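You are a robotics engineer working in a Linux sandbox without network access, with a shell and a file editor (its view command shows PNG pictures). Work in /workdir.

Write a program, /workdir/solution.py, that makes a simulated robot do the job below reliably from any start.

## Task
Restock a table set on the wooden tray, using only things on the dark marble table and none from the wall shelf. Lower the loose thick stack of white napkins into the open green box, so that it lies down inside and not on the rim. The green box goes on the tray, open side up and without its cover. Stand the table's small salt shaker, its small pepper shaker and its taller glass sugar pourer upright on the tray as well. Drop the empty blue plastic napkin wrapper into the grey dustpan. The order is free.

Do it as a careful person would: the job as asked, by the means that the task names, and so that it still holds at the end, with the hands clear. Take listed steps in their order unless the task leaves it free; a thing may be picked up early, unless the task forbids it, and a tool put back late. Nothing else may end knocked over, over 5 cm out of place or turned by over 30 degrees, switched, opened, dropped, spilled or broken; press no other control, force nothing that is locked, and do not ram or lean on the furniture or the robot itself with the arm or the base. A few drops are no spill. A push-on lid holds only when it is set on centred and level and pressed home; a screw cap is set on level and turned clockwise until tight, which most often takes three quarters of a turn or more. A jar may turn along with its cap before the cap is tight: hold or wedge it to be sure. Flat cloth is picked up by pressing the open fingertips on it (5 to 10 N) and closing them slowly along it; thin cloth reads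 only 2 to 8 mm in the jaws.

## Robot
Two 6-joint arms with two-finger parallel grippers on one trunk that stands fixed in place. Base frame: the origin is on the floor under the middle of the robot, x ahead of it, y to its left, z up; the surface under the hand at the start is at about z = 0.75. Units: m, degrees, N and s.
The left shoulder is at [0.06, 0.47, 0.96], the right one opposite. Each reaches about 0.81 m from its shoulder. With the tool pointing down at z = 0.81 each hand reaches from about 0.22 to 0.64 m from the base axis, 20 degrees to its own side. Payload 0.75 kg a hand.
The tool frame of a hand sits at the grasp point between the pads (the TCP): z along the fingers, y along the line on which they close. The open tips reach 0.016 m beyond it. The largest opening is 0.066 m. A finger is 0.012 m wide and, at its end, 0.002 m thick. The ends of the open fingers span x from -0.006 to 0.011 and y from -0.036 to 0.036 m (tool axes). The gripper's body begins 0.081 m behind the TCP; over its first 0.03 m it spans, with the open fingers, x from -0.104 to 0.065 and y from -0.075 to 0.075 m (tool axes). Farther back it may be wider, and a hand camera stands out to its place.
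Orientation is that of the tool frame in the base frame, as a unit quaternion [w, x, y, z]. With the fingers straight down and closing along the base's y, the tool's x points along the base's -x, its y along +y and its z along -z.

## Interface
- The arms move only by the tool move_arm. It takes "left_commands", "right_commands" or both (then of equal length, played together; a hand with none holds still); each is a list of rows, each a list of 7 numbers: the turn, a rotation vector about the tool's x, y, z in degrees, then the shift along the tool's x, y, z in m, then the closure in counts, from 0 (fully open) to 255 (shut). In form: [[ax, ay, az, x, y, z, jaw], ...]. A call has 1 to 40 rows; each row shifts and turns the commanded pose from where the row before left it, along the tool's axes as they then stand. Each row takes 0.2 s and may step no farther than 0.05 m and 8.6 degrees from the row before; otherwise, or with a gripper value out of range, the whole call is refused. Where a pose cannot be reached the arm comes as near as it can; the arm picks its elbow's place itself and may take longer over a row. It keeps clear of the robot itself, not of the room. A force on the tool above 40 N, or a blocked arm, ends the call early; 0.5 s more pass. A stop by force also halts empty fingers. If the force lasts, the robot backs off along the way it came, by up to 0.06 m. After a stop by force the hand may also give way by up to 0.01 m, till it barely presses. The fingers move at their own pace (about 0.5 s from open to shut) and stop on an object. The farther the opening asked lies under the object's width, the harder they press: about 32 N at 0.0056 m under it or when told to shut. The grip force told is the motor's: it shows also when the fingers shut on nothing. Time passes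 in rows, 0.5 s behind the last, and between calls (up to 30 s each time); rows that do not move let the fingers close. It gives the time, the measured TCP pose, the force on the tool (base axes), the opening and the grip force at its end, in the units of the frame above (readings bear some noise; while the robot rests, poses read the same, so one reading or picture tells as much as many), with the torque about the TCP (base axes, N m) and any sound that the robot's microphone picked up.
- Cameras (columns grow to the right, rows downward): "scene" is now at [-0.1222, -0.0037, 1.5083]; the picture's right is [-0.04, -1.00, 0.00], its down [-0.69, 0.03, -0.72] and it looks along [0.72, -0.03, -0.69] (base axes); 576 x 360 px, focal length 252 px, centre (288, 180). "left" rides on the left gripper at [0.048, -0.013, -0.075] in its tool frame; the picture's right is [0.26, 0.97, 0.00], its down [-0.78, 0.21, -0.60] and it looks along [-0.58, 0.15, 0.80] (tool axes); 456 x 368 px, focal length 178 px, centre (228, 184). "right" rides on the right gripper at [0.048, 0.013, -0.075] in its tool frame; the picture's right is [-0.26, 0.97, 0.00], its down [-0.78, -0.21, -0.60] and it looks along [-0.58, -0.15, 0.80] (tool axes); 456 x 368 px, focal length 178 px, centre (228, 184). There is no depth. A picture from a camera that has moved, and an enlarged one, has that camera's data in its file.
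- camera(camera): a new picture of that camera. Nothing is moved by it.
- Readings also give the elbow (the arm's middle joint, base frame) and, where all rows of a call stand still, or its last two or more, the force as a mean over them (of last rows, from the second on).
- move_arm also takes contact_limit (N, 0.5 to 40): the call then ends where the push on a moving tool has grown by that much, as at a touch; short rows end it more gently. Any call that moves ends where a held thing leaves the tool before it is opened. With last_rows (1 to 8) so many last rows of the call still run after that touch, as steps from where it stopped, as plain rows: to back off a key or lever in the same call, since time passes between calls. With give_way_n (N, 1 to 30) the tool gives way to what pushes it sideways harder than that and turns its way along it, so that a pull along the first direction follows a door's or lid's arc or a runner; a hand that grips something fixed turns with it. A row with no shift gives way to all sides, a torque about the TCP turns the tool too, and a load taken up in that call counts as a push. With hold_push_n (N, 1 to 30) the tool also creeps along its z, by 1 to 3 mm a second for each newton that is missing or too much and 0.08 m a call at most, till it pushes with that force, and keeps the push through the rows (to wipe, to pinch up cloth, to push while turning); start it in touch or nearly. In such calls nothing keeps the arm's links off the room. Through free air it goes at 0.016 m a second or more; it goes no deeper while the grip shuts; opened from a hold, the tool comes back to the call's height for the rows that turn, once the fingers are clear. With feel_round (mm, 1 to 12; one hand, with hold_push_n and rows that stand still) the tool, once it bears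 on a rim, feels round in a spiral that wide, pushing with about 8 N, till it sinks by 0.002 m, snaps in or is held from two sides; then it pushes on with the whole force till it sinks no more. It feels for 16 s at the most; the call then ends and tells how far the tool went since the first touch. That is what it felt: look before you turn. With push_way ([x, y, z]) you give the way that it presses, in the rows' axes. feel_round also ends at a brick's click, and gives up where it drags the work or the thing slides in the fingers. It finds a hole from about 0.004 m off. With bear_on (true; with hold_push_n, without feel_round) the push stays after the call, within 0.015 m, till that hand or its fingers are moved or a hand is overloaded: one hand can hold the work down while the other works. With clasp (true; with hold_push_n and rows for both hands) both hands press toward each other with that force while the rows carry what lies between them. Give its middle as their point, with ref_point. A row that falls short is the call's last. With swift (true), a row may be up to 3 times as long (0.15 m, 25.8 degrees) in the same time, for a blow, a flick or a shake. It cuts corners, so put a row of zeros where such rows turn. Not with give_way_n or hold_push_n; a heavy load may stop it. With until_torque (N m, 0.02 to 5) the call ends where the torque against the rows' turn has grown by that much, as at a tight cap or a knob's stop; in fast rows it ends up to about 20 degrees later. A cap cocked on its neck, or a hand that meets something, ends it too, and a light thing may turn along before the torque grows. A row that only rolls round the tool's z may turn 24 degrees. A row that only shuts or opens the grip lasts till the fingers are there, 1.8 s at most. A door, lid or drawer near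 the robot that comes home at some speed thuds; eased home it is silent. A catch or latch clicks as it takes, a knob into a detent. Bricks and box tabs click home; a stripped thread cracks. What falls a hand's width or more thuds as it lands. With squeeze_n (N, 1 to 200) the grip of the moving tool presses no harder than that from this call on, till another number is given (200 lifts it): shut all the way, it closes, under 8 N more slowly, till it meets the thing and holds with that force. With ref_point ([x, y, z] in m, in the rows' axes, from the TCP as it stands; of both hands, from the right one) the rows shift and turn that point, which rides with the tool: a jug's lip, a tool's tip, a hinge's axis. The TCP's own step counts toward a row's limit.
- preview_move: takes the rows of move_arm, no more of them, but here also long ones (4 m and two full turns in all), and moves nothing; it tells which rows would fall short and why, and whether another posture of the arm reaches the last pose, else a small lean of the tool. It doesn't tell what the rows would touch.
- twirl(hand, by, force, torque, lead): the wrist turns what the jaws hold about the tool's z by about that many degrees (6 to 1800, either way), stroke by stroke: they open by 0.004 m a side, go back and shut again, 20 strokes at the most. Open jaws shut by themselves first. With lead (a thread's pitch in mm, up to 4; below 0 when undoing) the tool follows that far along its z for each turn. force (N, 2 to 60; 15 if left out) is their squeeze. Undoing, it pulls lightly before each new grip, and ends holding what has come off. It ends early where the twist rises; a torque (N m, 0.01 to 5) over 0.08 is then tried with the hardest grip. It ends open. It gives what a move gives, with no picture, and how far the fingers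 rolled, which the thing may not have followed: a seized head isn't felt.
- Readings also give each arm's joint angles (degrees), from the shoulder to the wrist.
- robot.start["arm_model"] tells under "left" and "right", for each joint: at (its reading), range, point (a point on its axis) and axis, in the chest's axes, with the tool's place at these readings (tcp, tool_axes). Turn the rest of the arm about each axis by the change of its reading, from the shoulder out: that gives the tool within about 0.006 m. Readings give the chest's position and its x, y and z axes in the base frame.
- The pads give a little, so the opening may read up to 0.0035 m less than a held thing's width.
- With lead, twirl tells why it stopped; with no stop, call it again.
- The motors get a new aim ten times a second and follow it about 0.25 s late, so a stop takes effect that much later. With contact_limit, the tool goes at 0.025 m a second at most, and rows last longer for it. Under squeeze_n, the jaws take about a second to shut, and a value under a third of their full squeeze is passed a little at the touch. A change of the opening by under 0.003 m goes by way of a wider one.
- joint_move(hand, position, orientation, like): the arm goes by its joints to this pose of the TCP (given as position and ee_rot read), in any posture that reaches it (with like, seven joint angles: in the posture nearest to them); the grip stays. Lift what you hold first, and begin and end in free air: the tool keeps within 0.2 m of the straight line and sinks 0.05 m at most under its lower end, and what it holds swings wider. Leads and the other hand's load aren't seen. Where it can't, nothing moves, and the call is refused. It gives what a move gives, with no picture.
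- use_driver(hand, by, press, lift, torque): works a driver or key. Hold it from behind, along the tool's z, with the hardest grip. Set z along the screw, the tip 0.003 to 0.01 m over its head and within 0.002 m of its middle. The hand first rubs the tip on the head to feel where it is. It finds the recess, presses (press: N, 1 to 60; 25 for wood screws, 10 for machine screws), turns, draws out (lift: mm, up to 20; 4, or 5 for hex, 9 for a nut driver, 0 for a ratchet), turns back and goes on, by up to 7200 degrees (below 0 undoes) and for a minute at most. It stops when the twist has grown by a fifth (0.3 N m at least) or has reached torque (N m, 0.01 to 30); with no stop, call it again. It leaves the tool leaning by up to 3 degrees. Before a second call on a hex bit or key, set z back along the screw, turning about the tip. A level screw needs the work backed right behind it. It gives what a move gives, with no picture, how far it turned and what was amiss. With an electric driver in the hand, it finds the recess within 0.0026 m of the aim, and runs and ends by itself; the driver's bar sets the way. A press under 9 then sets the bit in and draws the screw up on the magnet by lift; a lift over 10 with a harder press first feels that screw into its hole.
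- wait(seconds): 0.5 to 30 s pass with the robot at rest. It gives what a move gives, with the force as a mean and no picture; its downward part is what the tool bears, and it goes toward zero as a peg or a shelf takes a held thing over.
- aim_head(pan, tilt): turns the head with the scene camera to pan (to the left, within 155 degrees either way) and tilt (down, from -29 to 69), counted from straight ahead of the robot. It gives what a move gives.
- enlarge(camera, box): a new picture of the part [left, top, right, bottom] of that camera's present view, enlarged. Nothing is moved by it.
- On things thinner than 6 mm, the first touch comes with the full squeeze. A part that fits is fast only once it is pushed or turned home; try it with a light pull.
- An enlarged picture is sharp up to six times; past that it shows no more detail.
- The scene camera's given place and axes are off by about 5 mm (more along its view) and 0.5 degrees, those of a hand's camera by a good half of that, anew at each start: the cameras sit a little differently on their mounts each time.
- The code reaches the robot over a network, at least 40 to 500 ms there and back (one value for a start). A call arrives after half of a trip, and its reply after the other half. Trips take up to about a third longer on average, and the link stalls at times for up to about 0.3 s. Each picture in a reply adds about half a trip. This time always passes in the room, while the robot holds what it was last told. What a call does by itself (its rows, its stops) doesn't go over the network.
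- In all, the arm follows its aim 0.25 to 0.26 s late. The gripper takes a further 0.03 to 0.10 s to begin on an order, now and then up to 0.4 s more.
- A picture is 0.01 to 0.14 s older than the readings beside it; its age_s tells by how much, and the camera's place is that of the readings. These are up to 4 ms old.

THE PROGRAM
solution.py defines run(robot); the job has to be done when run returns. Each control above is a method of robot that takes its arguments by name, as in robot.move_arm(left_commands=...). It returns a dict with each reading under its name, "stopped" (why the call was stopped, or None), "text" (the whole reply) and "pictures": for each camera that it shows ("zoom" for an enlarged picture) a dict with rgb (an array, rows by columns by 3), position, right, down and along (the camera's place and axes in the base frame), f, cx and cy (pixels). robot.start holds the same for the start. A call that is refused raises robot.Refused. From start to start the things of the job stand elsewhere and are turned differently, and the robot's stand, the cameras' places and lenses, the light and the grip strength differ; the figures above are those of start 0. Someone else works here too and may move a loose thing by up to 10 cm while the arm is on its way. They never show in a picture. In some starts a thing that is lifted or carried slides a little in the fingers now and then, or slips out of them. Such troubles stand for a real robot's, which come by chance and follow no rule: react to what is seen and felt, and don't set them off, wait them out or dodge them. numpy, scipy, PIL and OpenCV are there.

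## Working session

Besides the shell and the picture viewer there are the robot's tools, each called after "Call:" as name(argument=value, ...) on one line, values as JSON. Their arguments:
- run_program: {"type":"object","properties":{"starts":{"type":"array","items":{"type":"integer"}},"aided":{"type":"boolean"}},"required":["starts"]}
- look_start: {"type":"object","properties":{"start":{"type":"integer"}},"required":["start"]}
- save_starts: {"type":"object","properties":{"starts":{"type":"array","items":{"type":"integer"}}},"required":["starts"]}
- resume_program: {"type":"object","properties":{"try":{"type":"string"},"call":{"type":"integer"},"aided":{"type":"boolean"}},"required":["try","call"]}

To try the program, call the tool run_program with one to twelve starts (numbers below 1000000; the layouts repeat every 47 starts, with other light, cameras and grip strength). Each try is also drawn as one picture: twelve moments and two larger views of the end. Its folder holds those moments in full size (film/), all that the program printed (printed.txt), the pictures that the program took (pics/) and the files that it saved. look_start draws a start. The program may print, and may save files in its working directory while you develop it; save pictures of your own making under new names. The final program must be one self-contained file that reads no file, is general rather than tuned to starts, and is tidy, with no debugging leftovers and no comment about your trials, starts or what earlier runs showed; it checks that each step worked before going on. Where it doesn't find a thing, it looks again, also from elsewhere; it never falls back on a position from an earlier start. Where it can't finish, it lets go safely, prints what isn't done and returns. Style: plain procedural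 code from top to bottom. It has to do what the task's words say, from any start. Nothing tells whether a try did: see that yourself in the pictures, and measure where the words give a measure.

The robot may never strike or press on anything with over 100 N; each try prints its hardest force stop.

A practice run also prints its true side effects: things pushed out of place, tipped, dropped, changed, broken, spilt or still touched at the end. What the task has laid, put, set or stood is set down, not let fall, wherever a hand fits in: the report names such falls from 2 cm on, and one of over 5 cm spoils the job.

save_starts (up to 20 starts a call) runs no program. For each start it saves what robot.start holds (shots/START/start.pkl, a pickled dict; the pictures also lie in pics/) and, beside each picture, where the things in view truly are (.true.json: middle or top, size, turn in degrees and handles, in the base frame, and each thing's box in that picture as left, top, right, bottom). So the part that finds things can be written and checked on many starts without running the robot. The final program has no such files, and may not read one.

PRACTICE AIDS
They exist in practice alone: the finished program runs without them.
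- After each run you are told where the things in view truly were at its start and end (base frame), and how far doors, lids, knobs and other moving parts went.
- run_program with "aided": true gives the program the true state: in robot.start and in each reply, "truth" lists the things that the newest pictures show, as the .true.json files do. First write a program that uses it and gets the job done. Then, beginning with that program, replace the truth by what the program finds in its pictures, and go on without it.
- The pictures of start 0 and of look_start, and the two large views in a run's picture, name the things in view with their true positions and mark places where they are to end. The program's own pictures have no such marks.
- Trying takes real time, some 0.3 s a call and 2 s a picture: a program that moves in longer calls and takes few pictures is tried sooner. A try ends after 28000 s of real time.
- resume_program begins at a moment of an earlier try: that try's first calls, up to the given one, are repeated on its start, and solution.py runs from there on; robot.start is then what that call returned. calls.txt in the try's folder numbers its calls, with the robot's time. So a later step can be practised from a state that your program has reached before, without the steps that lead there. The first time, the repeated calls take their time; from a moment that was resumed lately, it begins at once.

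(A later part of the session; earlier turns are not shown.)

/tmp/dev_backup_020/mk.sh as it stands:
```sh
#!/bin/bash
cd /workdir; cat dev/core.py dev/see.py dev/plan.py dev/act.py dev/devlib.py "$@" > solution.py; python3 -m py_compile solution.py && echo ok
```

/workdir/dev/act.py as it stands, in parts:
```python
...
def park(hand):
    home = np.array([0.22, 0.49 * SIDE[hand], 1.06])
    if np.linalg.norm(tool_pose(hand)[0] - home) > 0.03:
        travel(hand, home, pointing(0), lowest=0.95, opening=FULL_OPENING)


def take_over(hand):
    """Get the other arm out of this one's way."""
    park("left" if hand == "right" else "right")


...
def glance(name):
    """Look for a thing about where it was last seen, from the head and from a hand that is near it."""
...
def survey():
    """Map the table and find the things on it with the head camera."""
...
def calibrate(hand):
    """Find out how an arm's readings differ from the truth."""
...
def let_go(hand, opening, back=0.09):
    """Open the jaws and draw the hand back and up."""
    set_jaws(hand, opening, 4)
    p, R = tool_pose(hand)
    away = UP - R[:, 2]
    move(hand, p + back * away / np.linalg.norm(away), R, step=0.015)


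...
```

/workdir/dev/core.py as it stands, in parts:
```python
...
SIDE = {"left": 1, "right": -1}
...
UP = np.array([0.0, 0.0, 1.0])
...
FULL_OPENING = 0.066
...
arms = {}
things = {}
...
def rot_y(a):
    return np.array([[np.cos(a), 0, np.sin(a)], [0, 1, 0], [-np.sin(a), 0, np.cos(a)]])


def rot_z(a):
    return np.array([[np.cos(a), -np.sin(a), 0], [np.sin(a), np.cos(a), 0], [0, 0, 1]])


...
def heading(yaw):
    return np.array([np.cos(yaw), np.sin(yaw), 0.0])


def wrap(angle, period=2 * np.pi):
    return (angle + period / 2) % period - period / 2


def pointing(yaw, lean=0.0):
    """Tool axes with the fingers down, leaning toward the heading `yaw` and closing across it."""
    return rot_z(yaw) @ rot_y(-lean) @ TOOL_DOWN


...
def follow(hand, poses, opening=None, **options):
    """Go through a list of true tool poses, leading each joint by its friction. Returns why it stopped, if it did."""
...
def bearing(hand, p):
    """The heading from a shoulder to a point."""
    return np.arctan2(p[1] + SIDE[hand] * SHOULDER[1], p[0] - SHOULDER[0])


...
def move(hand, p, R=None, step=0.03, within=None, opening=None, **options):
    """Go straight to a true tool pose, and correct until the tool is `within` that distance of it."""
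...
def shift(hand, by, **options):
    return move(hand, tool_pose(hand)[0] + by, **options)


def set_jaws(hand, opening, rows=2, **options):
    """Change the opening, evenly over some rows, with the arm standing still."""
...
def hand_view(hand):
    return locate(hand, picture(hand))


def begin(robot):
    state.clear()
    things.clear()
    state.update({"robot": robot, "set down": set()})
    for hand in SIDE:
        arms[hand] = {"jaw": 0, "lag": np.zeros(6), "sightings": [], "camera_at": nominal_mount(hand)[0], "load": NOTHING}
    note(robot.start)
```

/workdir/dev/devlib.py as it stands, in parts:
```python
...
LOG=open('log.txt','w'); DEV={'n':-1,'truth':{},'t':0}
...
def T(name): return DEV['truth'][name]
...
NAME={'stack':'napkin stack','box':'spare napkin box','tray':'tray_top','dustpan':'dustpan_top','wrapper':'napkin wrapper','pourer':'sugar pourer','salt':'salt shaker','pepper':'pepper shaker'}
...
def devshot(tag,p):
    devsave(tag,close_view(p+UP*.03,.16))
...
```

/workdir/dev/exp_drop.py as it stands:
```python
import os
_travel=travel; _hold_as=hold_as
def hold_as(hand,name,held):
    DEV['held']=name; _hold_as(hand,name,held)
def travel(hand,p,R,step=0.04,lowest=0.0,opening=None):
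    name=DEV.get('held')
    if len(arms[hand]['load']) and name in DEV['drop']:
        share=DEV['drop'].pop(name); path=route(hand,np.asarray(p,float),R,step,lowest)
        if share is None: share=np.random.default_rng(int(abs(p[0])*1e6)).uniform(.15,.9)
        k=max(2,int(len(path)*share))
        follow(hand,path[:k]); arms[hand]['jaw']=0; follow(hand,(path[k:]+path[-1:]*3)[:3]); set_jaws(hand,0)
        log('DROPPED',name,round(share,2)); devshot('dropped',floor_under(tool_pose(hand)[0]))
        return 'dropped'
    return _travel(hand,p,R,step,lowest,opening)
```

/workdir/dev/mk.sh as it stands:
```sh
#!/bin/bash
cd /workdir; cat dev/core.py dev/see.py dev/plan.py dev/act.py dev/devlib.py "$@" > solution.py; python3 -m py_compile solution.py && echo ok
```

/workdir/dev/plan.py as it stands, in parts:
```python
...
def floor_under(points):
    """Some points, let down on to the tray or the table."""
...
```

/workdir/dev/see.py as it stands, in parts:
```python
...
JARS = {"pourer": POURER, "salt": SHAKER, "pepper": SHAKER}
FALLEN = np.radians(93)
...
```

```bash
cd /workdir; sed -n '/===== pourer 1/,/===== pourer 2/p' runs/022_start18/log.txt | grep '^\[' | cut -c1-150 ; sed -n '/^\[83\]/,/^\[104\]/p' runs/022_start18/log.txt | grep '^\[' | cut -c1-150 | head -20; ls runs/022_start18; sed -n '63,66p;84,90p' runs/022_start18/calls.txt | cut -c1-400
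```

```text
[47] t=95.3 r p=[ 0.36   -0.5394  0.8509] err=[ 0.4 -1.1 -0.8] rot=0.3 F=[ 8. -4. -0.] open=0.0662 grip=0.1 
[48] found pourer hand [ 0.354 -0.418  0.75 ] 272 s=0.55 vs truth [ 2. 13.] TILT 93 z 0.781 FALLEN
[49] t=99.2 r p=[ 0.3545 -0.5073  0.8154] err=[-2.3  1.5 -0.8] rot=0.6 F=[ 3. -4.  6.] open=0.0662 grip=0.1 
[50] t=100.4 r p=[ 0.359  -0.5096  0.8158] err=[ 2.2 -0.7 -0.5] rot=0.3 F=[-10.   5.   4.] open=0.0662 grip=0.1 
[51] t=101.3 r p=[ 0.3559 -0.5075  0.8158] err=[-0.9  1.3 -0.4] rot=0.5 F=[ 6. -2. -2.] open=0.0662 grip=0.1 
[52] t=103.8 r p=[ 0.3545 -0.4815  0.7797] err=[-1.3 -0.4 -1.1] rot=0.6 F=[ 3. -3.  6.] open=0.0662 grip=0.0 
[53] t=105.8 r p=[ 0.3547 -0.4811  0.7791] jaws F=[ 2. -4.  6.] open=0.0532 grip=29.2 
[55] t=112.0 r p=[ 0.3256 -0.3274  0.8792] err=[ 1.7 -1.1  1.8] rot=1.4 F=[2. 2. 9.] open=0.0532 grip=29.1 
[56] t=113.1 r p=[ 0.3254 -0.3264  0.8789] err=[ 1.5 -0.1  1.5] rot=1.3 F=[ 0. -7. 10.] open=0.0531 grip=28.5 
[58] t=115.2 r p=[ 0.3233 -0.324   0.8753] jaws F=[-1. -6.  7.] open=0.066 grip=0.1 
[59] t=117.1 r p=[ 0.2919 -0.2967  0.9538] err=[-0.8 -0.3 -1.5] rot=0.6 F=[  2.  -1. -10.] open=0.066 grip=0.1 
[60] found tray head [ 0.641 -0.121  0.75 ] -8 s=0.92 vs truth [ 3. 12.] 0.3
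[61] found pourer hand [ 0.331 -0.331  0.75 ] 0 s=0.55 vs truth [4. 9.]
[689] t=751.8 r p=[ 0.188  -0.3784  1.1436] err=[ -96.9 -104.8  206. ] rot=13.5 F=[-2.  3. -2.] open=0.0659 grip=0.0 
[690] found pourer head [ 0.335 -0.328  0.75 ] 0 s=0.73 vs truth [ 2. 12.]
[692] t=753.9 r p=[ 0.1913 -0.3804  1.1384] err=[-121.7  -76.1  236.2] rot=13.3 F=[-2.  2. 10.] open=0.0659 grip=0.1 
[694] t=755.7 r p=[ 0.1947 -0.3821  1.1295] err=[-118.3  -77.9  227.3] rot=13.1 F=[-2.  1. 10.] open=0.0659 grip=0.1 
[695] t=756.6 r p=[ 0.1951 -0.3818  1.1272] err=[-117.8  -77.5  225. ] rot=13.1 F=[-2.  1. 10.] open=0.0659 grip=0.0 
[696] t=757.5 r p=[ 0.1963 -0.3826  1.1252] err=[-116.7  -78.3  223. ] rot=13.0 F=[-2.  1. 10.] open=0.0659 grip=0.1 
[697] t=758.4 r p=[ 0.1965 -0.3829  1.1247] err=[-116.5  -78.6  222.5] rot=12.9 F=[-2.  1. 11.] open=0.0659 grip=0.1 
[698] found pourer head [ 0.335 -0.328  0.75 ] 0 s=0.74 vs truth [ 2. 12.]
[699] t=759.6 r p=[ 0.1968 -0.3832  1.124 ] err=[-119.6  -75.6  226.3] rot=12.9 F=[-1.  2. 10.] open=0.0659 grip=0.1 
[700] t=760.6 r p=[ 0.1969 -0.3833  1.1238] err=[-119.5  -75.7  226.1] rot=12.9 F=[-2.  2.  9.] open=0.0659 grip=0.1 
[701] t=761.4 r p=[ 0.1967 -0.3833  1.1231] err=[-119.7  -75.7  225.4] rot=12.8 F=[-2.  1. 10.] open=0.0659 grip=0.1 
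[702] t=762.3 r p=[ 0.1979 -0.3837  1.1232] err=[-118.5  -76.1  225.5] rot=12.9 F=[-2.  2.  8.] open=0.0659 grip=0.0 
[703] t=763.2 r p=[ 0.198  -0.3847  1.122 ] err=[-118.3  -77.1  224.3] rot=12.9 F=[-2.  2. 11.] open=0.0659 grip=0.0 
[706] t=765.9 r p=[ 0.1994 -0.3861  1.1207] err=[-136.5  -56.9  247.4] rot=12.7 F=[-2.  0.  8.] open=0.0659 grip=0.1 
[709] t=768.5 r p=[ 0.1997 -0.3871  1.1195] err=[-136.2  -57.9  246.2] rot=12.5 F=[-2.  2.  7.] open=0.0659 grip=0.1 
[711] t=770.3 r p=[ 0.2004 -0.388   1.1183] err=[-135.5  -58.8  245. ] rot=12.4 F=[-2.  2.  9.] open=0.0659 grip=0.0 
[713] t=772.1 r p=[ 0.2006 -0.3885  1.1178] err=[-135.3  -59.3  244.5] rot=12.3 F=[-1.  3.  8.] open=0.0659 grip=0.0 
[715] t=773.9 r p=[ 0.2007 -0.3895  1.1171] err=[-135.2  -60.3  243.8] rot=12.3 F=[-2.  3.  9.] open=0.0659 grip=0.0 
[716] t=776.0 r p=[ 0.2018 -0.3901  1.1164] jaws F=[-1.  2.  7.] open=0.0 grip=21.8 
[717] t=778.6 r p=[ 0.202  -0.3906  1.116 ] jaws F=[-1.  0.  5.] open=0.0659 grip=0.0 
[718] t=779.8 r p=[ 0.1939 -0.3822  1.1329] err=[ 25.3 -21.3 -61.3] rot=0.7 F=[  1.   0. -15.] open=0.0659 grip=0.1 
[719] found tray head [ 0.641 -0.121  0.75 ] -8 s=0.93 vs truth [ 3. 12.] 0.3
[720] found pourer head [ 0.334 -0.328  0.75 ] 0 s=0.74 vs truth [ 1. 12.]
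[721] found tray head [ 0.641 -0.121  0.75 ] -8 s=0.94 vs truth [ 3. 12.] 0.2
[722] found salt head [ 0.347 -0.209  0.75 ] 0 s=0.75 vs truth [ 2. 11.]
[723] t=782.8 r p=[ 0.1939 -0.3819  1.1339] err=[ -93.7 -191.4  235.3] rot=30.0 F=[-2.  2.  1.] open=0.0659 grip=0.0 
[724] found salt head [ 0.346 -0.21   0.75 ] 0 s=0.75 vs truth [ 1. 10.]
[726] t=784.9 r p=[ 0.1958 -0.3828  1.1263] err=[-125.2 -181.3  269.9] rot=29.1 F=[0. 1. 9.] open=0.0659 grip=0.2 
[728] t=786.8 r p=[ 0.1967 -0.3821  1.1204] err=[-124.3 -180.6  264. ] rot=28.5 F=[2. 2. 9.] open=0.0659 grip=0.1 
[730] t=788.6 r p=[ 0.197  -0.3816  1.1199] err=[-124.  -180.1  263.5] rot=28.4 F=[0. 2. 9.] open=0.0659 grip=0.0 
[732] t=790.4 r p=[ 0.1971 -0.3826  1.1185] err=[-123.9 -181.1  262.1] rot=28.1 F=[0. 1. 9.] open=0.0659 grip=0.1 
[734] t=792.2 r p=[ 0.1977 -0.383   1.1175] err=[-123.4 -181.5  261.1] rot=27.7 F=[-0.  1. 10.] open=0.0659 grip=0.1 
[735] found salt head [ 0.346 -0.209  0.75 ] 0 s=0.74 vs truth [ 1. 11.]
[736] t=793.4 r p=[ 0.1979 -0.383   1.1172] err=[-127.2 -180.7  266.2] rot=27.5 F=[-0.  3.  7.] open=0.0659 grip=0.1 
[737] t=794.3 r p=[ 0.1979 -0.3831  1.1171] err=[-127.2 -180.8  266.1] rot=27.5 F=[-0.  2.  8.] open=0.0659 grip=0.1 
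[738] t=795.3 r p=[ 0.1981 -0.3834  1.1161] err=[-127.  -181.1  265.1] rot=27.3 F=[-1.  1.  9.] open=0.0659 grip=0.0 
[739] t=796.2 r p=[ 0.1983 -0.3834  1.1158] err=[-126.8 -181.1  264.8] rot=27.2 F=[-0.  2.  7.] open=0.0659 grip=0.1 
[740] t=797.1 r p=[ 0.1984 -0.3835  1.1156] err=[-126.7 -181.2  264.6] rot=27.2 F=[-2.  2.  7.] open=0.0659 grip=0.2 
[743] t=799.8 r p=[ 0.1989 -0.3846  1.1139] err=[-149.5 -174.9  292. ] rot=26.8 F=[-2.  3.  8.] open=0.0659 grip=0.1 
[746] t=802.5 r p=[ 0.1994 -0.3856  1.1121] err=[-149.  -175.9  290.2] rot=26.2 F=[-0.  2.  8.] open=0.0659 grip=0.0 
[749] t=805.2 r p=[ 0.2004 -0.386   1.1107] err=[-148.  -176.3  288.8] rot=25.8 F=[-1.  2.  7.] open=0.0659 grip=0.1 
[752] t=807.9 r p=[ 0.2013 -0.3863  1.1098] err=[-147.1 -176.6  287.9] rot=25.5 F=[-2.  3.  8.] open=0.0659 grip=0.0 
[755] t=810.5 r p=[ 0.2017 -0.3877  1.1076] err=[-146.7 -178.   285.7] rot=24.8 F=[-1.  2.  9.] open=0.0659 grip=0.2 
[756] t=812.6 r p=[ 0.2024 -0.3883  1.1073] jaws F=[-2.  1.  7.] open=0.0 grip=22.8 
[757] t=814.7 r p=[ 0.2021 -0.3881  1.1071] jaws F=[0. 1. 4.] open=0.0659 grip=0.0 
[758] t=816.4 r p=[ 0.1761 -0.3699  1.153 ] err=[  9.5  -7.7 -32.7] rot=1.5 F=[  2.   0. -15.] open=0.0659 grip=0.1 
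[759] found tray head [ 0.641 -0.121  0.75 ] -8 s=0.94 vs truth [ 3. 12.] 0.3
[760] found salt head [ 0.346 -0.209  0.75 ] 0 s=0.75 vs truth [ 1. 11.]
[761] t=818.8 r p=[ 0.1768 -0.3696  1.1536] err=[-110.2 -179.2  255. ] rot=25.7 F=[-2.  2. -1.] open=0.0659 grip=0.1 
[762] found salt head [ 0.347 -0.209  0.75 ] 0 s=0.75 vs truth [ 2. 11.]
[764] t=820.9 r p=[ 0.1786 -0.3721  1.1486] err=[-142.6 -170.8  292.2] rot=24.9 F=[-2.  1. 11.] open=0.0659 grip=0.1 
[766] t=822.7 r p=[ 0.1819 -0.3711  1.1377] err=[-139.3 -169.8  281.3] rot=24.5 F=[-2.  2. 10.] open=0.0659 grip=0.0 
[768] t=824.5 r p=[ 0.1832 -0.3695  1.1329] err=[-138.1 -168.2  276.5] rot=24.5 F=[-0.  2.  9.] open=0.0659 grip=0.0 
[770] t=826.2 r p=[ 0.1855 -0.3693  1.1244] err=[-135.7 -168.   268. ] rot=24.3 F=[-2.  2. 10.] open=0.0659 grip=0.1 
[772] t=828.0 r p=[ 0.188  -0.3707  1.1183] err=[-133.2 -169.4  261.9] rot=23.9 F=[ 0.  2. 10.] open=0.0659 grip=0.0 
[773] found salt head [ 0.346 -0.21   0.75 ] 0 s=0.74 vs truth [ 1. 10.]
[774] t=829.2 r p=[ 0.1881 -0.3706  1.1182] err=[-137.2 -167.7  267.2] rot=23.8 F=[-1.  1.  9.] open=0.0659 grip=0.0 
[775] t=830.1 r p=[ 0.1883 -0.3706  1.1172] err=[-137.  -167.7  266.2] rot=23.8 F=[-2.  1.  9.] open=0.0659 grip=0.1 
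[776] t=831.0 r p=[ 0.1885 -0.3706  1.1169] err=[-136.8 -167.7  265.9] rot=23.7 F=[-0.  2.  9.] open=0.0659 grip=0.0 
[777] t=831.9 r p=[ 0.1887 -0.3706  1.1168] err=[-136.6 -167.7  265.8] rot=23.6 F=[-1.  2.  8.] open=0.0659 grip=0.1 
[778] t=832.8 r p=[ 0.189  -0.371   1.1163] err=[-136.4 -168.1  265.3] rot=23.5 F=[-2.  2. 10.] open=0.0659 grip=0.2 
[781] t=835.4 r p=[ 0.1903 -0.3725  1.1143] err=[-158.3 -162.2  292.4] rot=23.2 F=[-0.  4.  9.] open=0.0659 grip=0.1 
[784] t=838.1 r p=[ 0.1914 -0.373   1.1129] err=[-157.2 -162.7  291. ] rot=22.9 F=[1. 3. 8.] open=0.0659 grip=0.2 
[787] t=840.8 r p=[ 0.1925 -0.3741  1.1117] err=[-156.  -163.8  289.8] rot=22.8 F=[-2.  2.  7.] open=0.0659 grip=0.0 
[790] t=843.5 r p=[ 0.1937 -0.3745  1.1108] err=[-154.9 -164.2  288.9] rot=22.4 F=[-4.  3.  5.] open=0.0659 grip=0.0 
[793] t=846.2 r p=[ 0.1941 -0.3762  1.1085] err=[-154.5 -165.9  286.6] rot=22.2 F=[-3.  2.  7.] open=0.0659 grip=0.0 
[794] t=848.9 r p=[ 0.1951 -0.3764  1.1077] jaws F=[-2.  0.  3.] open=0.0 grip=22.7 
[795] t=851.6 r p=[ 0.195  -0.3769  1.1075] jaws F=[-1.  0.  3.] open=0.0663 grip=0.1 
[796] t=853.3 r p=[ 0.1664 -0.3619  1.1558] err=[  8.9  -8.2 -30.1] rot=1.6 F=[  2.   0. -16.] open=0.0663 grip=0.1 
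[797] found tray head [ 0.641 -0.121  0.75 ] -8 s=0.94 vs truth [ 3. 12.] 0.3
[798] found salt head [ 0.346 -0.209  0.75 ] 0 s=0.75 vs truth [ 1. 11.]
[799] found tray head [ 0.641 -0.121  0.75 ] -8 s=0.94 vs truth [ 3. 12.] 0.3
[800] found pepper head [ 0.406 -0.279  0.75 ] 0 s=0.66 vs truth [ 3. 11.]
[801] t=856.4 r p=[ 0.1663 -0.3616  1.1563] err=[-209.5 -136.8  257.8] rot=38.0 F=[-2.  2. -7.] open=0.0663 grip=0.0 
[802] found pepper head [ 0.406 -0.278  0.75 ] 0 s=0.66 vs truth [ 3. 12.]
[804] t=858.5 r p=[ 0.1738 -0.3653  1.1486] err=[-219.  -110.2  292.2] rot=36.8 F=[-2.  2. 10.] open=0.0663 grip=0.0 
[806] t=860.3 r p=[ 0.1794 -0.3663  1.1384] err=[-213.3 -111.2  282. ] rot=36.1 F=[-2.  2.  9.] open=0.0663 grip=0.0 
[808] t=862.1 r p=[ 0.1848 -0.368   1.1307] err=[-207.9 -112.9  274.3] rot=35.6 F=[-2.  1. 10.] open=0.0663 grip=0.1 
[810] t=863.9 r p=[ 0.1872 -0.3688  1.1247] err=[-205.6 -113.7  268.3] rot=35.1 F=[-2.  2.  9.] open=0.0663 grip=0.1 
[812] t=865.7 r p=[ 0.1885 -0.3691  1.1241] err=[-204.3 -114.   267.7] rot=35.1 F=[-2.  1. 10.] open=0.0663 grip=0.1 
[813] found pepper head [ 0.405 -0.278  0.75 ] 0 s=0.66 vs truth [ 2. 12.]
[814] t=866.9 r p=[ 0.1886 -0.3692  1.1238] err=[-206.1 -110.8  272.8] rot=35.2 F=[-2.  2.  8.] open=0.0663 grip=0.0 
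[815] t=867.8 r p=[ 0.1898 -0.3699  1.1233] err=[-204.9 -111.5  272.3] rot=35.1 F=[-1.  1.  9.] open=0.0663 grip=0.1 
[816] t=868.7 r p=[ 0.1898 -0.3702  1.123 ] err=[-204.9 -111.8  272. ] rot=35.3 F=[-2.  4.  8.] open=0.0663 grip=0.0 
[817] t=869.6 r p=[ 0.1909 -0.3708  1.1226] err=[-203.8 -112.4  271.6] rot=34.9 F=[-2.  2.  9.] open=0.0663 grip=0.1 
[818] t=870.5 r p=[ 0.1908 -0.3717  1.1213] err=[-203.9 -113.3  270.3] rot=34.8 F=[-2.  2. 10.] open=0.0663 grip=0.0 
[821] t=873.2 r p=[ 0.193  -0.373   1.1208] err=[-213.5  -93.2  298.9] rot=34.8 F=[-3.  4.  8.] open=0.0663 grip=0.0 
[824] t=875.9 r p=[ 0.1943 -0.3752  1.1198] err=[-212.3  -95.4  297.9] rot=34.3 F=[-3.  2.  8.] open=0.0663 grip=0.1 
[827] t=878.6 r p=[ 0.1965 -0.3767  1.1188] err=[-210.1  -96.9  296.9] rot=34.2 F=[-3.  1.  7.] open=0.0663 grip=0.1 
[830] t=881.2 r p=[ 0.1974 -0.3784  1.1173] err=[-209.1  -98.6  295.4] rot=34.0 F=[-2.  2.  9.] open=0.0663 grip=0.1 
[833] t=883.9 r p=[ 0.1986 -0.3805  1.1159] err=[-207.9 -100.6  294. ] rot=33.8 F=[-3.  2.  8.] open=0.0663 grip=0.0 
[834] t=886.0 r p=[ 0.1995 -0.3813  1.1156] jaws F=[-2. -1.  5.] open=0.0002 grip=22.2 
[835] t=888.1 r p=[ 0.1998 -0.3813  1.1154] jaws F=[-1. -1.  3.] open=0.0661 grip=0.1 
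[836] t=889.6 r p=[ 0.1769 -0.3651  1.1581] err=[ 12.9 -10.6 -35.4] rot=1.7 F=[  2.  -1. -16.] open=0.0661 grip=0.0 
[837] found tray head [ 0.641 -0.121  0.75 ] -8 s=0.94 vs truth [ 3. 12.] 0.3
[838] found pepper head [ 0.406 -0.279  0.75 ] 0 s=0.66 vs truth [ 3. 11.]
[839] t=892.1 r p=[ 0.1772 -0.3648  1.1588] err=[-198.8 -140.2  260.3] rot=34.6 F=[-1.  3. -1.] open=0.0661 grip=0.0 
[840] found pepper head [ 0.406 -0.279  0.75 ] 0 s=0.67 vs truth [ 3. 11.]
[842] t=894.2 r p=[ 0.1816 -0.368   1.1506] err=[-211.3 -112.3  294.2] rot=33.7 F=[-2.  3. 11.] open=0.0661 grip=0.1 
[844] t=896.0 r p=[ 0.1868 -0.369   1.1416] err=[-206.1 -113.3  285.2] rot=33.3 F=[-3.  1. 10.] open=0.0661 grip=0.1 
[846] t=897.7 r p=[ 0.1915 -0.3696  1.131 ] err=[-201.5 -113.9  274.6] rot=33.0 F=[-1.  2. 10.] open=0.0661 grip=0.1 
[848] t=899.5 r p=[ 0.1929 -0.3709  1.1301] err=[-200.  -115.2  273.7] rot=32.9 F=[-2.  2. 10.] open=0.0661 grip=0.0 
[850] t=901.3 r p=[ 0.1942 -0.3718  1.1296] err=[-198.7 -116.1  273.2] rot=32.9 F=[-2.  4.  9.] open=0.0661 grip=0.0 
[851] found pepper head [ 0.406 -0.278  0.75 ] 0 s=0.66 vs truth [ 3. 12.]
[852] t=902.5 r p=[ 0.195  -0.3722  1.1292] err=[-199.9 -113.1  278.1] rot=32.8 F=[-3.  2.  9.] open=0.0661 grip=0.0 
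[853] t=903.4 r p=[ 0.1952 -0.3726  1.1287] err=[-199.7 -113.5  277.6] rot=32.9 F=[-1.  4.  9.] open=0.0661 grip=0.1 
[854] t=904.3 r p=[ 0.1958 -0.3739  1.1282] err=[-199.1 -114.8  277.1] rot=32.4 F=[-2. -0.  4.] open=0.0661 grip=0.0 
[855] t=905.2 r p=[ 0.1961 -0.374   1.1281] err=[-198.8 -114.9  277. ] rot=32.4 F=[-3.  2.  6.] open=0.0661 grip=0.0 
[856] t=906.1 r p=[ 0.1963 -0.3743  1.1278] err=[-198.6 -115.2  276.7] rot=32.4 F=[-2.  3.  7.] open=0.0661 grip=0.0 
[859] t=908.8 r p=[ 0.1975 -0.3755  1.1271] err=[-209.2  -95.1  305.1] rot=32.3 F=[-1.  3.  8.] open=0.0661 grip=0.1 
[862] t=911.5 r p=[ 0.1984 -0.3771  1.1255] err=[-208.3  -96.7  303.5] rot=32.1 F=[-2.  4.  9.] open=0.0661 grip=0.1 
[865] t=914.1 r p=[ 0.201  -0.38    1.1246] err=[-205.7  -99.6  302.6] rot=31.5 F=[-3. -1.  6.] open=0.0661 grip=0.0 
[868] t=916.8 r p=[ 0.2022 -0.3814  1.1239] err=[-204.5 -101.   301.9] rot=31.5 F=[-2.  2.  8.] open=0.0661 grip=0.0 
[871] t=919.5 r p=[ 0.2038 -0.3826  1.1226] err=[-202.9 -102.2  300.7] rot=31.5 F=[-3.  4.  7.] open=0.0661 grip=0.0 
[872] t=921.6 r p=[ 0.2038 -0.3827  1.1222] jaws F=[-1.  1.  5.] open=0.0 grip=22.5 
[873] t=924.2 r p=[ 0.2039 -0.3831  1.1214] jaws F=[-0.  1.  5.] open=0.066 grip=0.0 
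[874] t=925.7 r p=[ 0.1805 -0.3655  1.1641] err=[ 11.3 -11.7 -34.9] rot=1.5 F=[  2.  -1. -15.] open=0.066 grip=0.1 
[875] found tray head [ 0.641 -0.121  0.75 ] -8 s=0.93 vs truth [ 3. 12.] 0.3
[876] found pepper head [ 0.406 -0.279  0.75 ] 0 s=0.66 vs truth [ 3. 11.]
[878] t=928.5 r p=[ 0.1808 -0.3739  1.1609] err=[-39.2 116.1 100.9] rot=68.4 F=[ 0.  7. -2.] open=0.066 grip=0.1 
[83] t=151.5 r p=[ 0.6341 -0.2114  0.9911] err=[-64.7 -25.6  47.3] rot=16.2 F=[-20.  -9.  -7.] open=0.054 grip=28.5 
[84] found tray head [ 0.641 -0.121  0.75 ] -8 s=0.94 vs truth [ 3. 12.] 0.3
[85] t=152.6 r p=[ 0.6365 -0.2105  0.9911] err=[-61.9 -24.6  64.3] rot=15.7 F=[-21.  -8.  -7.] open=0.054 grip=28.6 
[86] t=153.5 r p=[ 0.6399 -0.2101  0.9873] err=[-58.5 -24.2  60.5] rot=15.5 F=[-18.  -9.  -4.] open=0.054 grip=28.8 
[87] t=154.4 r p=[ 0.6425 -0.2078  0.9837] err=[-55.9 -22.   56.9] rot=15.6 F=[-20.  -7.  -5.] open=0.054 grip=28.3 
[88] t=155.3 r p=[ 0.646  -0.2077  0.9823] err=[-52.4 -21.9  55.5] rot=15.4 F=[-17.  -5.  -3.] open=0.054 grip=28.7 
[89] t=156.2 r p=[ 0.6492 -0.2072  0.9787] err=[-49.2 -21.3  51.9] rot=15.0 F=[-20.  -7.  -4.] open=0.054 grip=28.7 
[91] t=158.2 r p=[ 0.6561 -0.207   0.9694] err=[-42.3 -21.2  90.6] rot=14.7 F=[-20.  -8.  -4.] open=0.054 grip=28.7 
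[93] t=160.2 r p=[ 0.6632 -0.2061  0.96  ] err=[-35.2 -20.2  81.2] rot=14.4 F=[-20.  -8.  -3.] open=0.054 grip=28.4 
[95] t=162.1 r p=[ 0.6679 -0.2054  0.9528] err=[-30.5 -19.6  74. ] rot=14.3 F=[-20.  -8.  -3.] open=0.054 grip=29.2 
[97] t=168.7 r p=[ 0.3289 -0.3284  0.906 ] err=[ 0.9 -0.4  3.3] rot=1.3 F=[ 3. -1.  3.] open=0.054 grip=29.2 
[98] t=171.1 r p=[ 0.3298 -0.328   0.873 ] err=[ 1.8 -0.   3.2] rot=0.7 F=[-4. -1. 10.] open=0.054 grip=28.7 
[99] t=173.0 r p=[ 0.33   -0.3288  0.8715] jaws F=[-1. -2.  7.] open=0.066 grip=0.1 
[100] t=174.9 r p=[ 0.3374 -0.3647  0.9537] err=[-0.3  1.5  0.7] rot=0.3 F=[ -0.   2. -10.] open=0.066 grip=0.1 
[101] found tray head [ 0.641 -0.121  0.75 ] -8 s=0.92 vs truth [ 3. 12.] 0.3
[102] found pourer hand [ 0.324 -0.315  0.75 ] 0 s=0.51 vs truth [-9. 25.]
[104] t=182.0 r p=[ 0.3057 -0.3171  0.9445] err=[ 34.7 -54.4   6.9] rot=75.8 F=[ 6.  4. -0.] open=0.066 grip=0.0 
calls.txt
film
film.png
log.txt
pics
printed.txt
solution.py
views.pkl
63 124.0 s move_arm
64 124.2 s camera
65 125.7 s enlarge
66 127.0 s move_arm
84 151.7 s enlarge
85 152.6 s move_arm
86 153.5 s move_arm
87 154.4 s move_arm
88 155.3 s move_arm
89 156.2 s move_arm
90 157.3 s move_arm
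```

View /workdir/runs/022_start18/film.png

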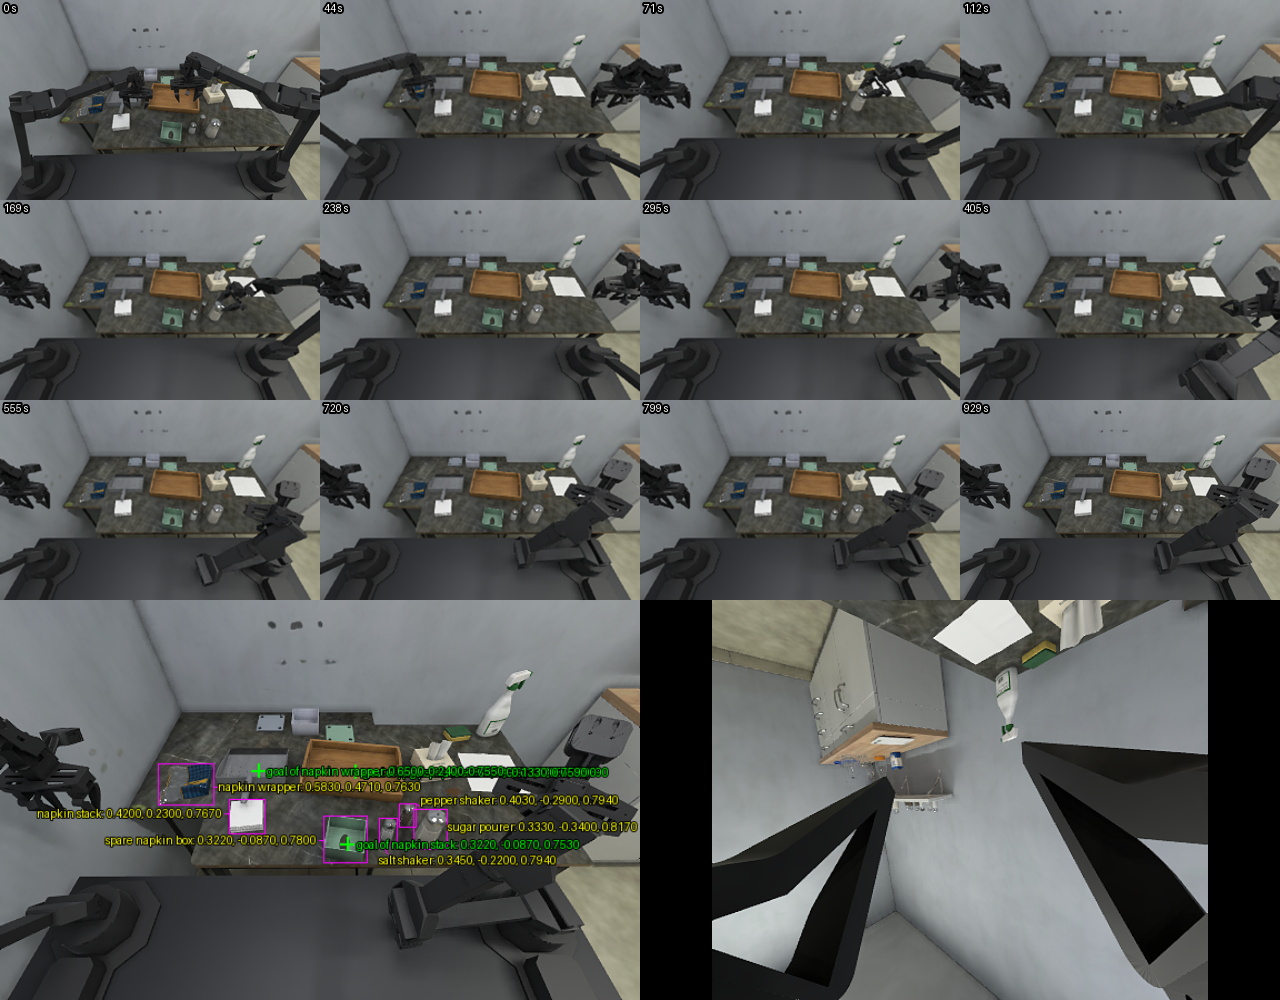

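```bash
cd /workdir
cat > /tmp/x.py <<'E'
def run(robot):
    begin(robot); set_jaws('right',FULL_OPENING); survey(); take_over('right'); calibrate('right'); park('right')
    hand='right'
    for name in JARS:
        t=DEV['truth'].get(NAME[name])
        if not t or not t.get('tilt'): continue
        things[name]=dict(p=floor_under(np.array(t['centre'])),yaw=0,tilt=FALLEN); glance(name)
        rings=JARS[name]; width=2*rings[1,0]
        for sq in (30,12,6,3):
            jar=things[name]; rim=jar['p']-heading(jar['yaw'])*rings[0,1]/2
            cap=np.array([-rings[4,0],0,(rings[1,1]+rings[2,1])/2])
            R=pointing(bearing(hand,jar['p'])+wrap(jar['yaw']-bearing(hand,jar['p']),np.pi))
            arc=[(rim+rot_z(jar['yaw'])@rot_y(FALLEN*(1-s))@cap+UP*.006-.004*R[:,0],R) for s in np.linspace(0,1,25)]
            travel(hand,arc[0][0]+UP*.07,R,opening=min(width+.022,.066)); hand_view(hand)
            move(hand,arc[0][0]+UP*.04,R,within=.002); move(hand,*arc[0],step=.005)
            set_jaws(hand,0,6,squeeze_n=sq); set_jaws(hand,0,6)
            o=arms[hand]['opening']; g=arms[hand]['grip']
            follow(hand,arc[1:]); shift(hand,UP*.012,step=.004); devshot('hang',jar['p']); t=T(NAME[name])
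            print(name,'squeeze',sq,'grip',g,'open',o,arms[hand]['opening'],'tilt',t.get('tilt'),t['centre'])
            if t.get('tilt',0)<25:
                move(hand,*arc[-1],step=.003); shift(hand,-UP*.003); let_go(hand,.066); devshot('stood',jar['p']); print(T(NAME[name])); break
            follow(hand,arc[::-1]); let_go(hand,min(width+.022,.066)); park(hand); glance(name)
E
bash dev/mk.sh /tmp/x.py
```

```text
ok
```

Call:
resume_program(try="022_start18", call=45, aided=true)

```text
start 18: the program crashed; ended at 115 s after 15 calls; force stops 0; side effects: sugar tipped; sugar was dropped, not set down; picture: runs/023_start18/film.png
truly, at the start (base frame, m): napkin stack middle [0.42, 0.23, 0.767]; spare napkin box top [0.322, -0.087, 0.753], turned -10.0 degrees; spare napkin box middle [0.322, -0.087, 0.78], turned -10.0 degrees; tray top [0.638, -0.133, 0.759], turned -98.0 degrees; salt shaker middle [0.345, -0.22, 0.794], turned 86.0 degrees; pepper shaker middle [0.403, -0.29, 0.794], turned 171.0 degrees; sugar pourer middle [0.326, -0.333, 0.817], turned 84.0 degrees; napkin wrapper middle [0.583, 0.471, 0.763]; dustpan top [0.65, 0.24, 0.755], turned 0.0 degrees; dustpan middle [0.612, 0.24, 0.782], turned 0.0 degrees; wooden tray middle [0.638, -0.133, 0.781], turned -98.0 degrees
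truly, at the end (base frame, m): napkin stack middle [0.42, 0.23, 0.767]; spare napkin box top [0.322, -0.087, 0.753], turned -10.0 degrees; spare napkin box middle [0.322, -0.087, 0.78], turned -10.0 degrees; tray top [0.638, -0.133, 0.759], turned -98.0 degrees; salt shaker middle [0.345, -0.22, 0.794], turned 86.0 degrees; pepper shaker middle [0.403, -0.29, 0.794], turned 171.0 degrees; sugar pourer middle [0.352, -0.431, 0.781], turned -11.0 degrees; napkin wrapper middle [0.583, 0.471, 0.763]; dustpan top [0.65, 0.24, 0.755], turned 0.0 degrees; standing paper napkin middle [0.649, -0.44, 0.84], its own corners [[0.648, -0.408, 0.79], [0.653, -0.472, 0.79], [0.655, -0.482, 0.888], [0.642, -0.398, 0.888]], 8% lying open; full napkin box middle [0.65, -0.44, 0.785], turned -82.0 degrees; full napkin box base middle [0.65, -0.44, 0.757], turned -82.0 degrees; wooden tray middle [0.638, -0.133, 0.781], turned -98.0 degrees; open paper napkin middle [0.64, -0.68, 0.751], its own corners [[0.543, -0.568, 0.75], [0.528, -0.777, 0.75], [0.737, -0.792, 0.75], [0.752, -0.583, 0.75]], 100% lying open
Traceback (most recent call last):
  File "solution.py", line 1564, in run
    begin(robot); set_jaws('right',FULL_OPENING); survey(); take_over('right'); calibrate('right'); park('right')
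                                                                                ~~~~~~~~~^^^^^^^^^
  File "solution.py", line 1152, in calibrate
    find_mount(hand, views + [state["robot"].start["pictures"][hand]])
                              ~~~~~~~~~~~~~~~~~~~~~~~~~~~~~~~~^^^^^^
KeyError: 'right'
```

Call:
resume_program(try="022_start20", call=108, aided=true)

```text
start 20: the program crashed; ended at 210 s after 15 calls; force stops 0; side effects: salt tipped; salt was dropped, not set down; picture: runs/024_start20/film.png
truly, at the start (base frame, m): napkin stack middle [0.42, 0.23, 0.767]; spare napkin box top [0.348, -0.016, 0.753], turned 70.0 degrees; spare napkin box middle [0.348, -0.016, 0.78], turned 70.0 degrees; tray top [0.61, -0.09, 0.759], turned -90.0 degrees; salt shaker middle [0.293, -0.182, 0.794], turned -3.0 degrees; pepper shaker middle [0.438, -0.141, 0.794], turned 14.0 degrees; sugar pourer middle [0.302, -0.317, 0.817], turned -148.0 degrees; napkin wrapper middle [0.583, 0.471, 0.763]; dustpan top [0.65, 0.24, 0.755], turned 0.0 degrees; dustpan middle [0.612, 0.24, 0.782], turned 0.0 degrees; wooden tray middle [0.61, -0.09, 0.781], turned -90.0 degrees
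truly, at the end (base frame, m): napkin stack middle [0.42, 0.23, 0.767]; spare napkin box top [0.348, -0.016, 0.753], turned 70.0 degrees; spare napkin box middle [0.348, -0.016, 0.78], turned 70.0 degrees; tray top [0.61, -0.09, 0.759], turned -90.0 degrees; salt shaker middle [0.291, -0.244, 0.769], turned -53.0 degrees; pepper shaker middle [0.438, -0.141, 0.794], turned 14.0 degrees; sugar pourer middle [0.677, -0.208, 0.826], turned 116.0 degrees; napkin wrapper middle [0.583, 0.471, 0.763]; dustpan top [0.65, 0.24, 0.755], turned 0.0 degrees; standing paper napkin middle [0.649, -0.44, 0.84], its own corners [[0.648, -0.408, 0.79], [0.653, -0.472, 0.79], [0.655, -0.482, 0.888], [0.642, -0.398, 0.888]], 8% lying open; full napkin box middle [0.65, -0.44, 0.785], turned -82.0 degrees; full napkin box base middle [0.65, -0.44, 0.757], turned -82.0 degrees; open paper napkin middle [0.64, -0.68, 0.751], its own corners [[0.543, -0.568, 0.75], [0.528, -0.777, 0.75], [0.737, -0.792, 0.75], [0.752, -0.583, 0.75]], 100% lying open; wooden tray middle [0.61, -0.09, 0.781], turned -90.0 degrees
Traceback (most recent call last):
  File "solution.py", line 1564, in run
    begin(robot); set_jaws('right',FULL_OPENING); survey(); take_over('right'); calibrate('right'); park('right')
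                                                                                ~~~~~~~~~^^^^^^^^^
  File "solution.py", line 1152, in calibrate
    find_mount(hand, views + [state["robot"].start["pictures"][hand]])
                              ~~~~~~~~~~~~~~~~~~~~~~~~~~~~~~~~^^^^^^
KeyError: 'right'
```

```bash
cd /workdir; cat >> dev/devlib.py <<'E'
_begin=begin
def begin(robot):
    for h in SIDE:
        if h not in robot.start.get('pictures',{}):
            robot.start.update({k:v for k,v in robot.move_arm(**{h+'_commands':[[0]*7]*4}).items() if k!='pictures'})
            robot.start.setdefault('pictures',{})[h]=robot.camera(camera=h)['pictures'][h]
    _begin(robot)
E
bash dev/mk.sh /tmp/x.py
```

```text
ok
```

Call:
resume_program(try="022_start18", call=45, aided=true)

```text
start 18: the program ran to its end; ended at 201 s after 55 calls; force stops 0; side effects: none; picture: runs/025_start18/film.png
truly, at the start (base frame, m): napkin stack middle [0.42, 0.23, 0.767]; spare napkin box top [0.322, -0.087, 0.753], turned -10.0 degrees; spare napkin box middle [0.322, -0.087, 0.78], turned -10.0 degrees; tray top [0.638, -0.133, 0.759], turned -98.0 degrees; salt shaker middle [0.345, -0.22, 0.794], turned 86.0 degrees; pepper shaker middle [0.403, -0.29, 0.794], turned 171.0 degrees; sugar pourer middle [0.326, -0.333, 0.817], turned 84.0 degrees; napkin wrapper middle [0.583, 0.471, 0.763]; dustpan top [0.65, 0.24, 0.755], turned 0.0 degrees; dustpan middle [0.612, 0.24, 0.782], turned 0.0 degrees; wooden tray middle [0.638, -0.133, 0.781], turned -98.0 degrees
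truly, at the end (base frame, m): napkin stack middle [0.42, 0.23, 0.767]; spare napkin box top [0.322, -0.087, 0.753], turned -10.0 degrees; spare napkin box middle [0.322, -0.087, 0.78], turned -10.0 degrees; tray top [0.638, -0.133, 0.759], turned -98.0 degrees; salt shaker middle [0.345, -0.22, 0.794], turned 86.0 degrees; pepper shaker middle [0.403, -0.29, 0.794], turned 171.0 degrees; sugar pourer middle [0.353, -0.319, 0.817], turned 78.0 degrees; napkin wrapper middle [0.583, 0.471, 0.763]; dustpan top [0.65, 0.24, 0.755], turned 0.0 degrees; standing paper napkin middle [0.649, -0.44, 0.84], its own corners [[0.648, -0.408, 0.79], [0.653, -0.472, 0.79], [0.655, -0.482, 0.888], [0.642, -0.398, 0.888]], 8% lying open; full napkin box middle [0.65, -0.44, 0.785], turned -82.0 degrees; full napkin box base middle [0.65, -0.44, 0.757], turned -82.0 degrees; wooden tray middle [0.638, -0.133, 0.781], turned -98.0 degrees
pourer squeeze 30 grip 29.0 open 0.0532 0.0532 tilt 50 [0.35, -0.287, 0.845]
pourer squeeze 12 grip 11.7 open 0.053 0.0535 tilt 2 [0.349, -0.321, 0.823]
{'name': 'sugar pourer', 'centre': [0.353, -0.319, 0.817], 'size': [0.068, 0.068, 0.135], 'yaw': 78.0, 'tilt': 0, 'foot_top_z': [0.75, 0.885]}
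```

Call:
resume_program(try="022_start20", call=108, aided=true)

```text
start 20: the program ran to its end; ended at 360 s after 87 calls; force stops 0; side effects: none; picture: runs/026_start20/film.png
truly, at the start (base frame, m): napkin stack middle [0.42, 0.23, 0.767]; spare napkin box top [0.348, -0.016, 0.753], turned 70.0 degrees; spare napkin box middle [0.348, -0.016, 0.78], turned 70.0 degrees; tray top [0.61, -0.09, 0.759], turned -90.0 degrees; salt shaker middle [0.293, -0.182, 0.794], turned -3.0 degrees; pepper shaker middle [0.438, -0.141, 0.794], turned 14.0 degrees; sugar pourer middle [0.302, -0.317, 0.817], turned -148.0 degrees; napkin wrapper middle [0.583, 0.471, 0.763]; dustpan top [0.65, 0.24, 0.755], turned 0.0 degrees; dustpan middle [0.612, 0.24, 0.782], turned 0.0 degrees; wooden tray middle [0.61, -0.09, 0.781], turned -90.0 degrees
truly, at the end (base frame, m): napkin stack middle [0.42, 0.23, 0.767]; spare napkin box top [0.348, -0.016, 0.753], turned 70.0 degrees; spare napkin box middle [0.348, -0.016, 0.78], turned 70.0 degrees; tray top [0.61, -0.09, 0.759], turned -90.0 degrees; salt shaker middle [0.358, -0.199, 0.794], turned -20.0 degrees; pepper shaker middle [0.438, -0.141, 0.794], turned 14.0 degrees; sugar pourer middle [0.677, -0.208, 0.826], turned 116.0 degrees; napkin wrapper middle [0.583, 0.471, 0.763]; dustpan top [0.65, 0.24, 0.755], turned 0.0 degrees; wooden tray middle [0.61, -0.09, 0.781], turned -90.0 degrees; full napkin box middle [0.65, -0.44, 0.785], turned -82.0 degrees; full napkin box base middle [0.65, -0.44, 0.757], turned -82.0 degrees
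salt squeeze 30 grip 33.2 open 0.0328 0.0328 tilt 93 [0.37, -0.188, 0.832]
salt squeeze 12 grip 9.7 open 0.0328 0.0328 tilt 93 [0.365, -0.182, 0.833]
salt squeeze 6 grip 4.9 open 0.0333 0.0327 tilt 47 [0.36, -0.191, 0.808]
salt squeeze 3 grip 4.1 open 0.0331 0.0327 tilt 8 [0.343, -0.21, 0.801]
{'name': 'salt shaker', 'centre': [0.358, -0.199, 0.794], 'size': [0.042, 0.042, 0.088], 'yaw': -20.0, 'tilt': 0, 'foot_top_z': [0.75, 0.838]}
```

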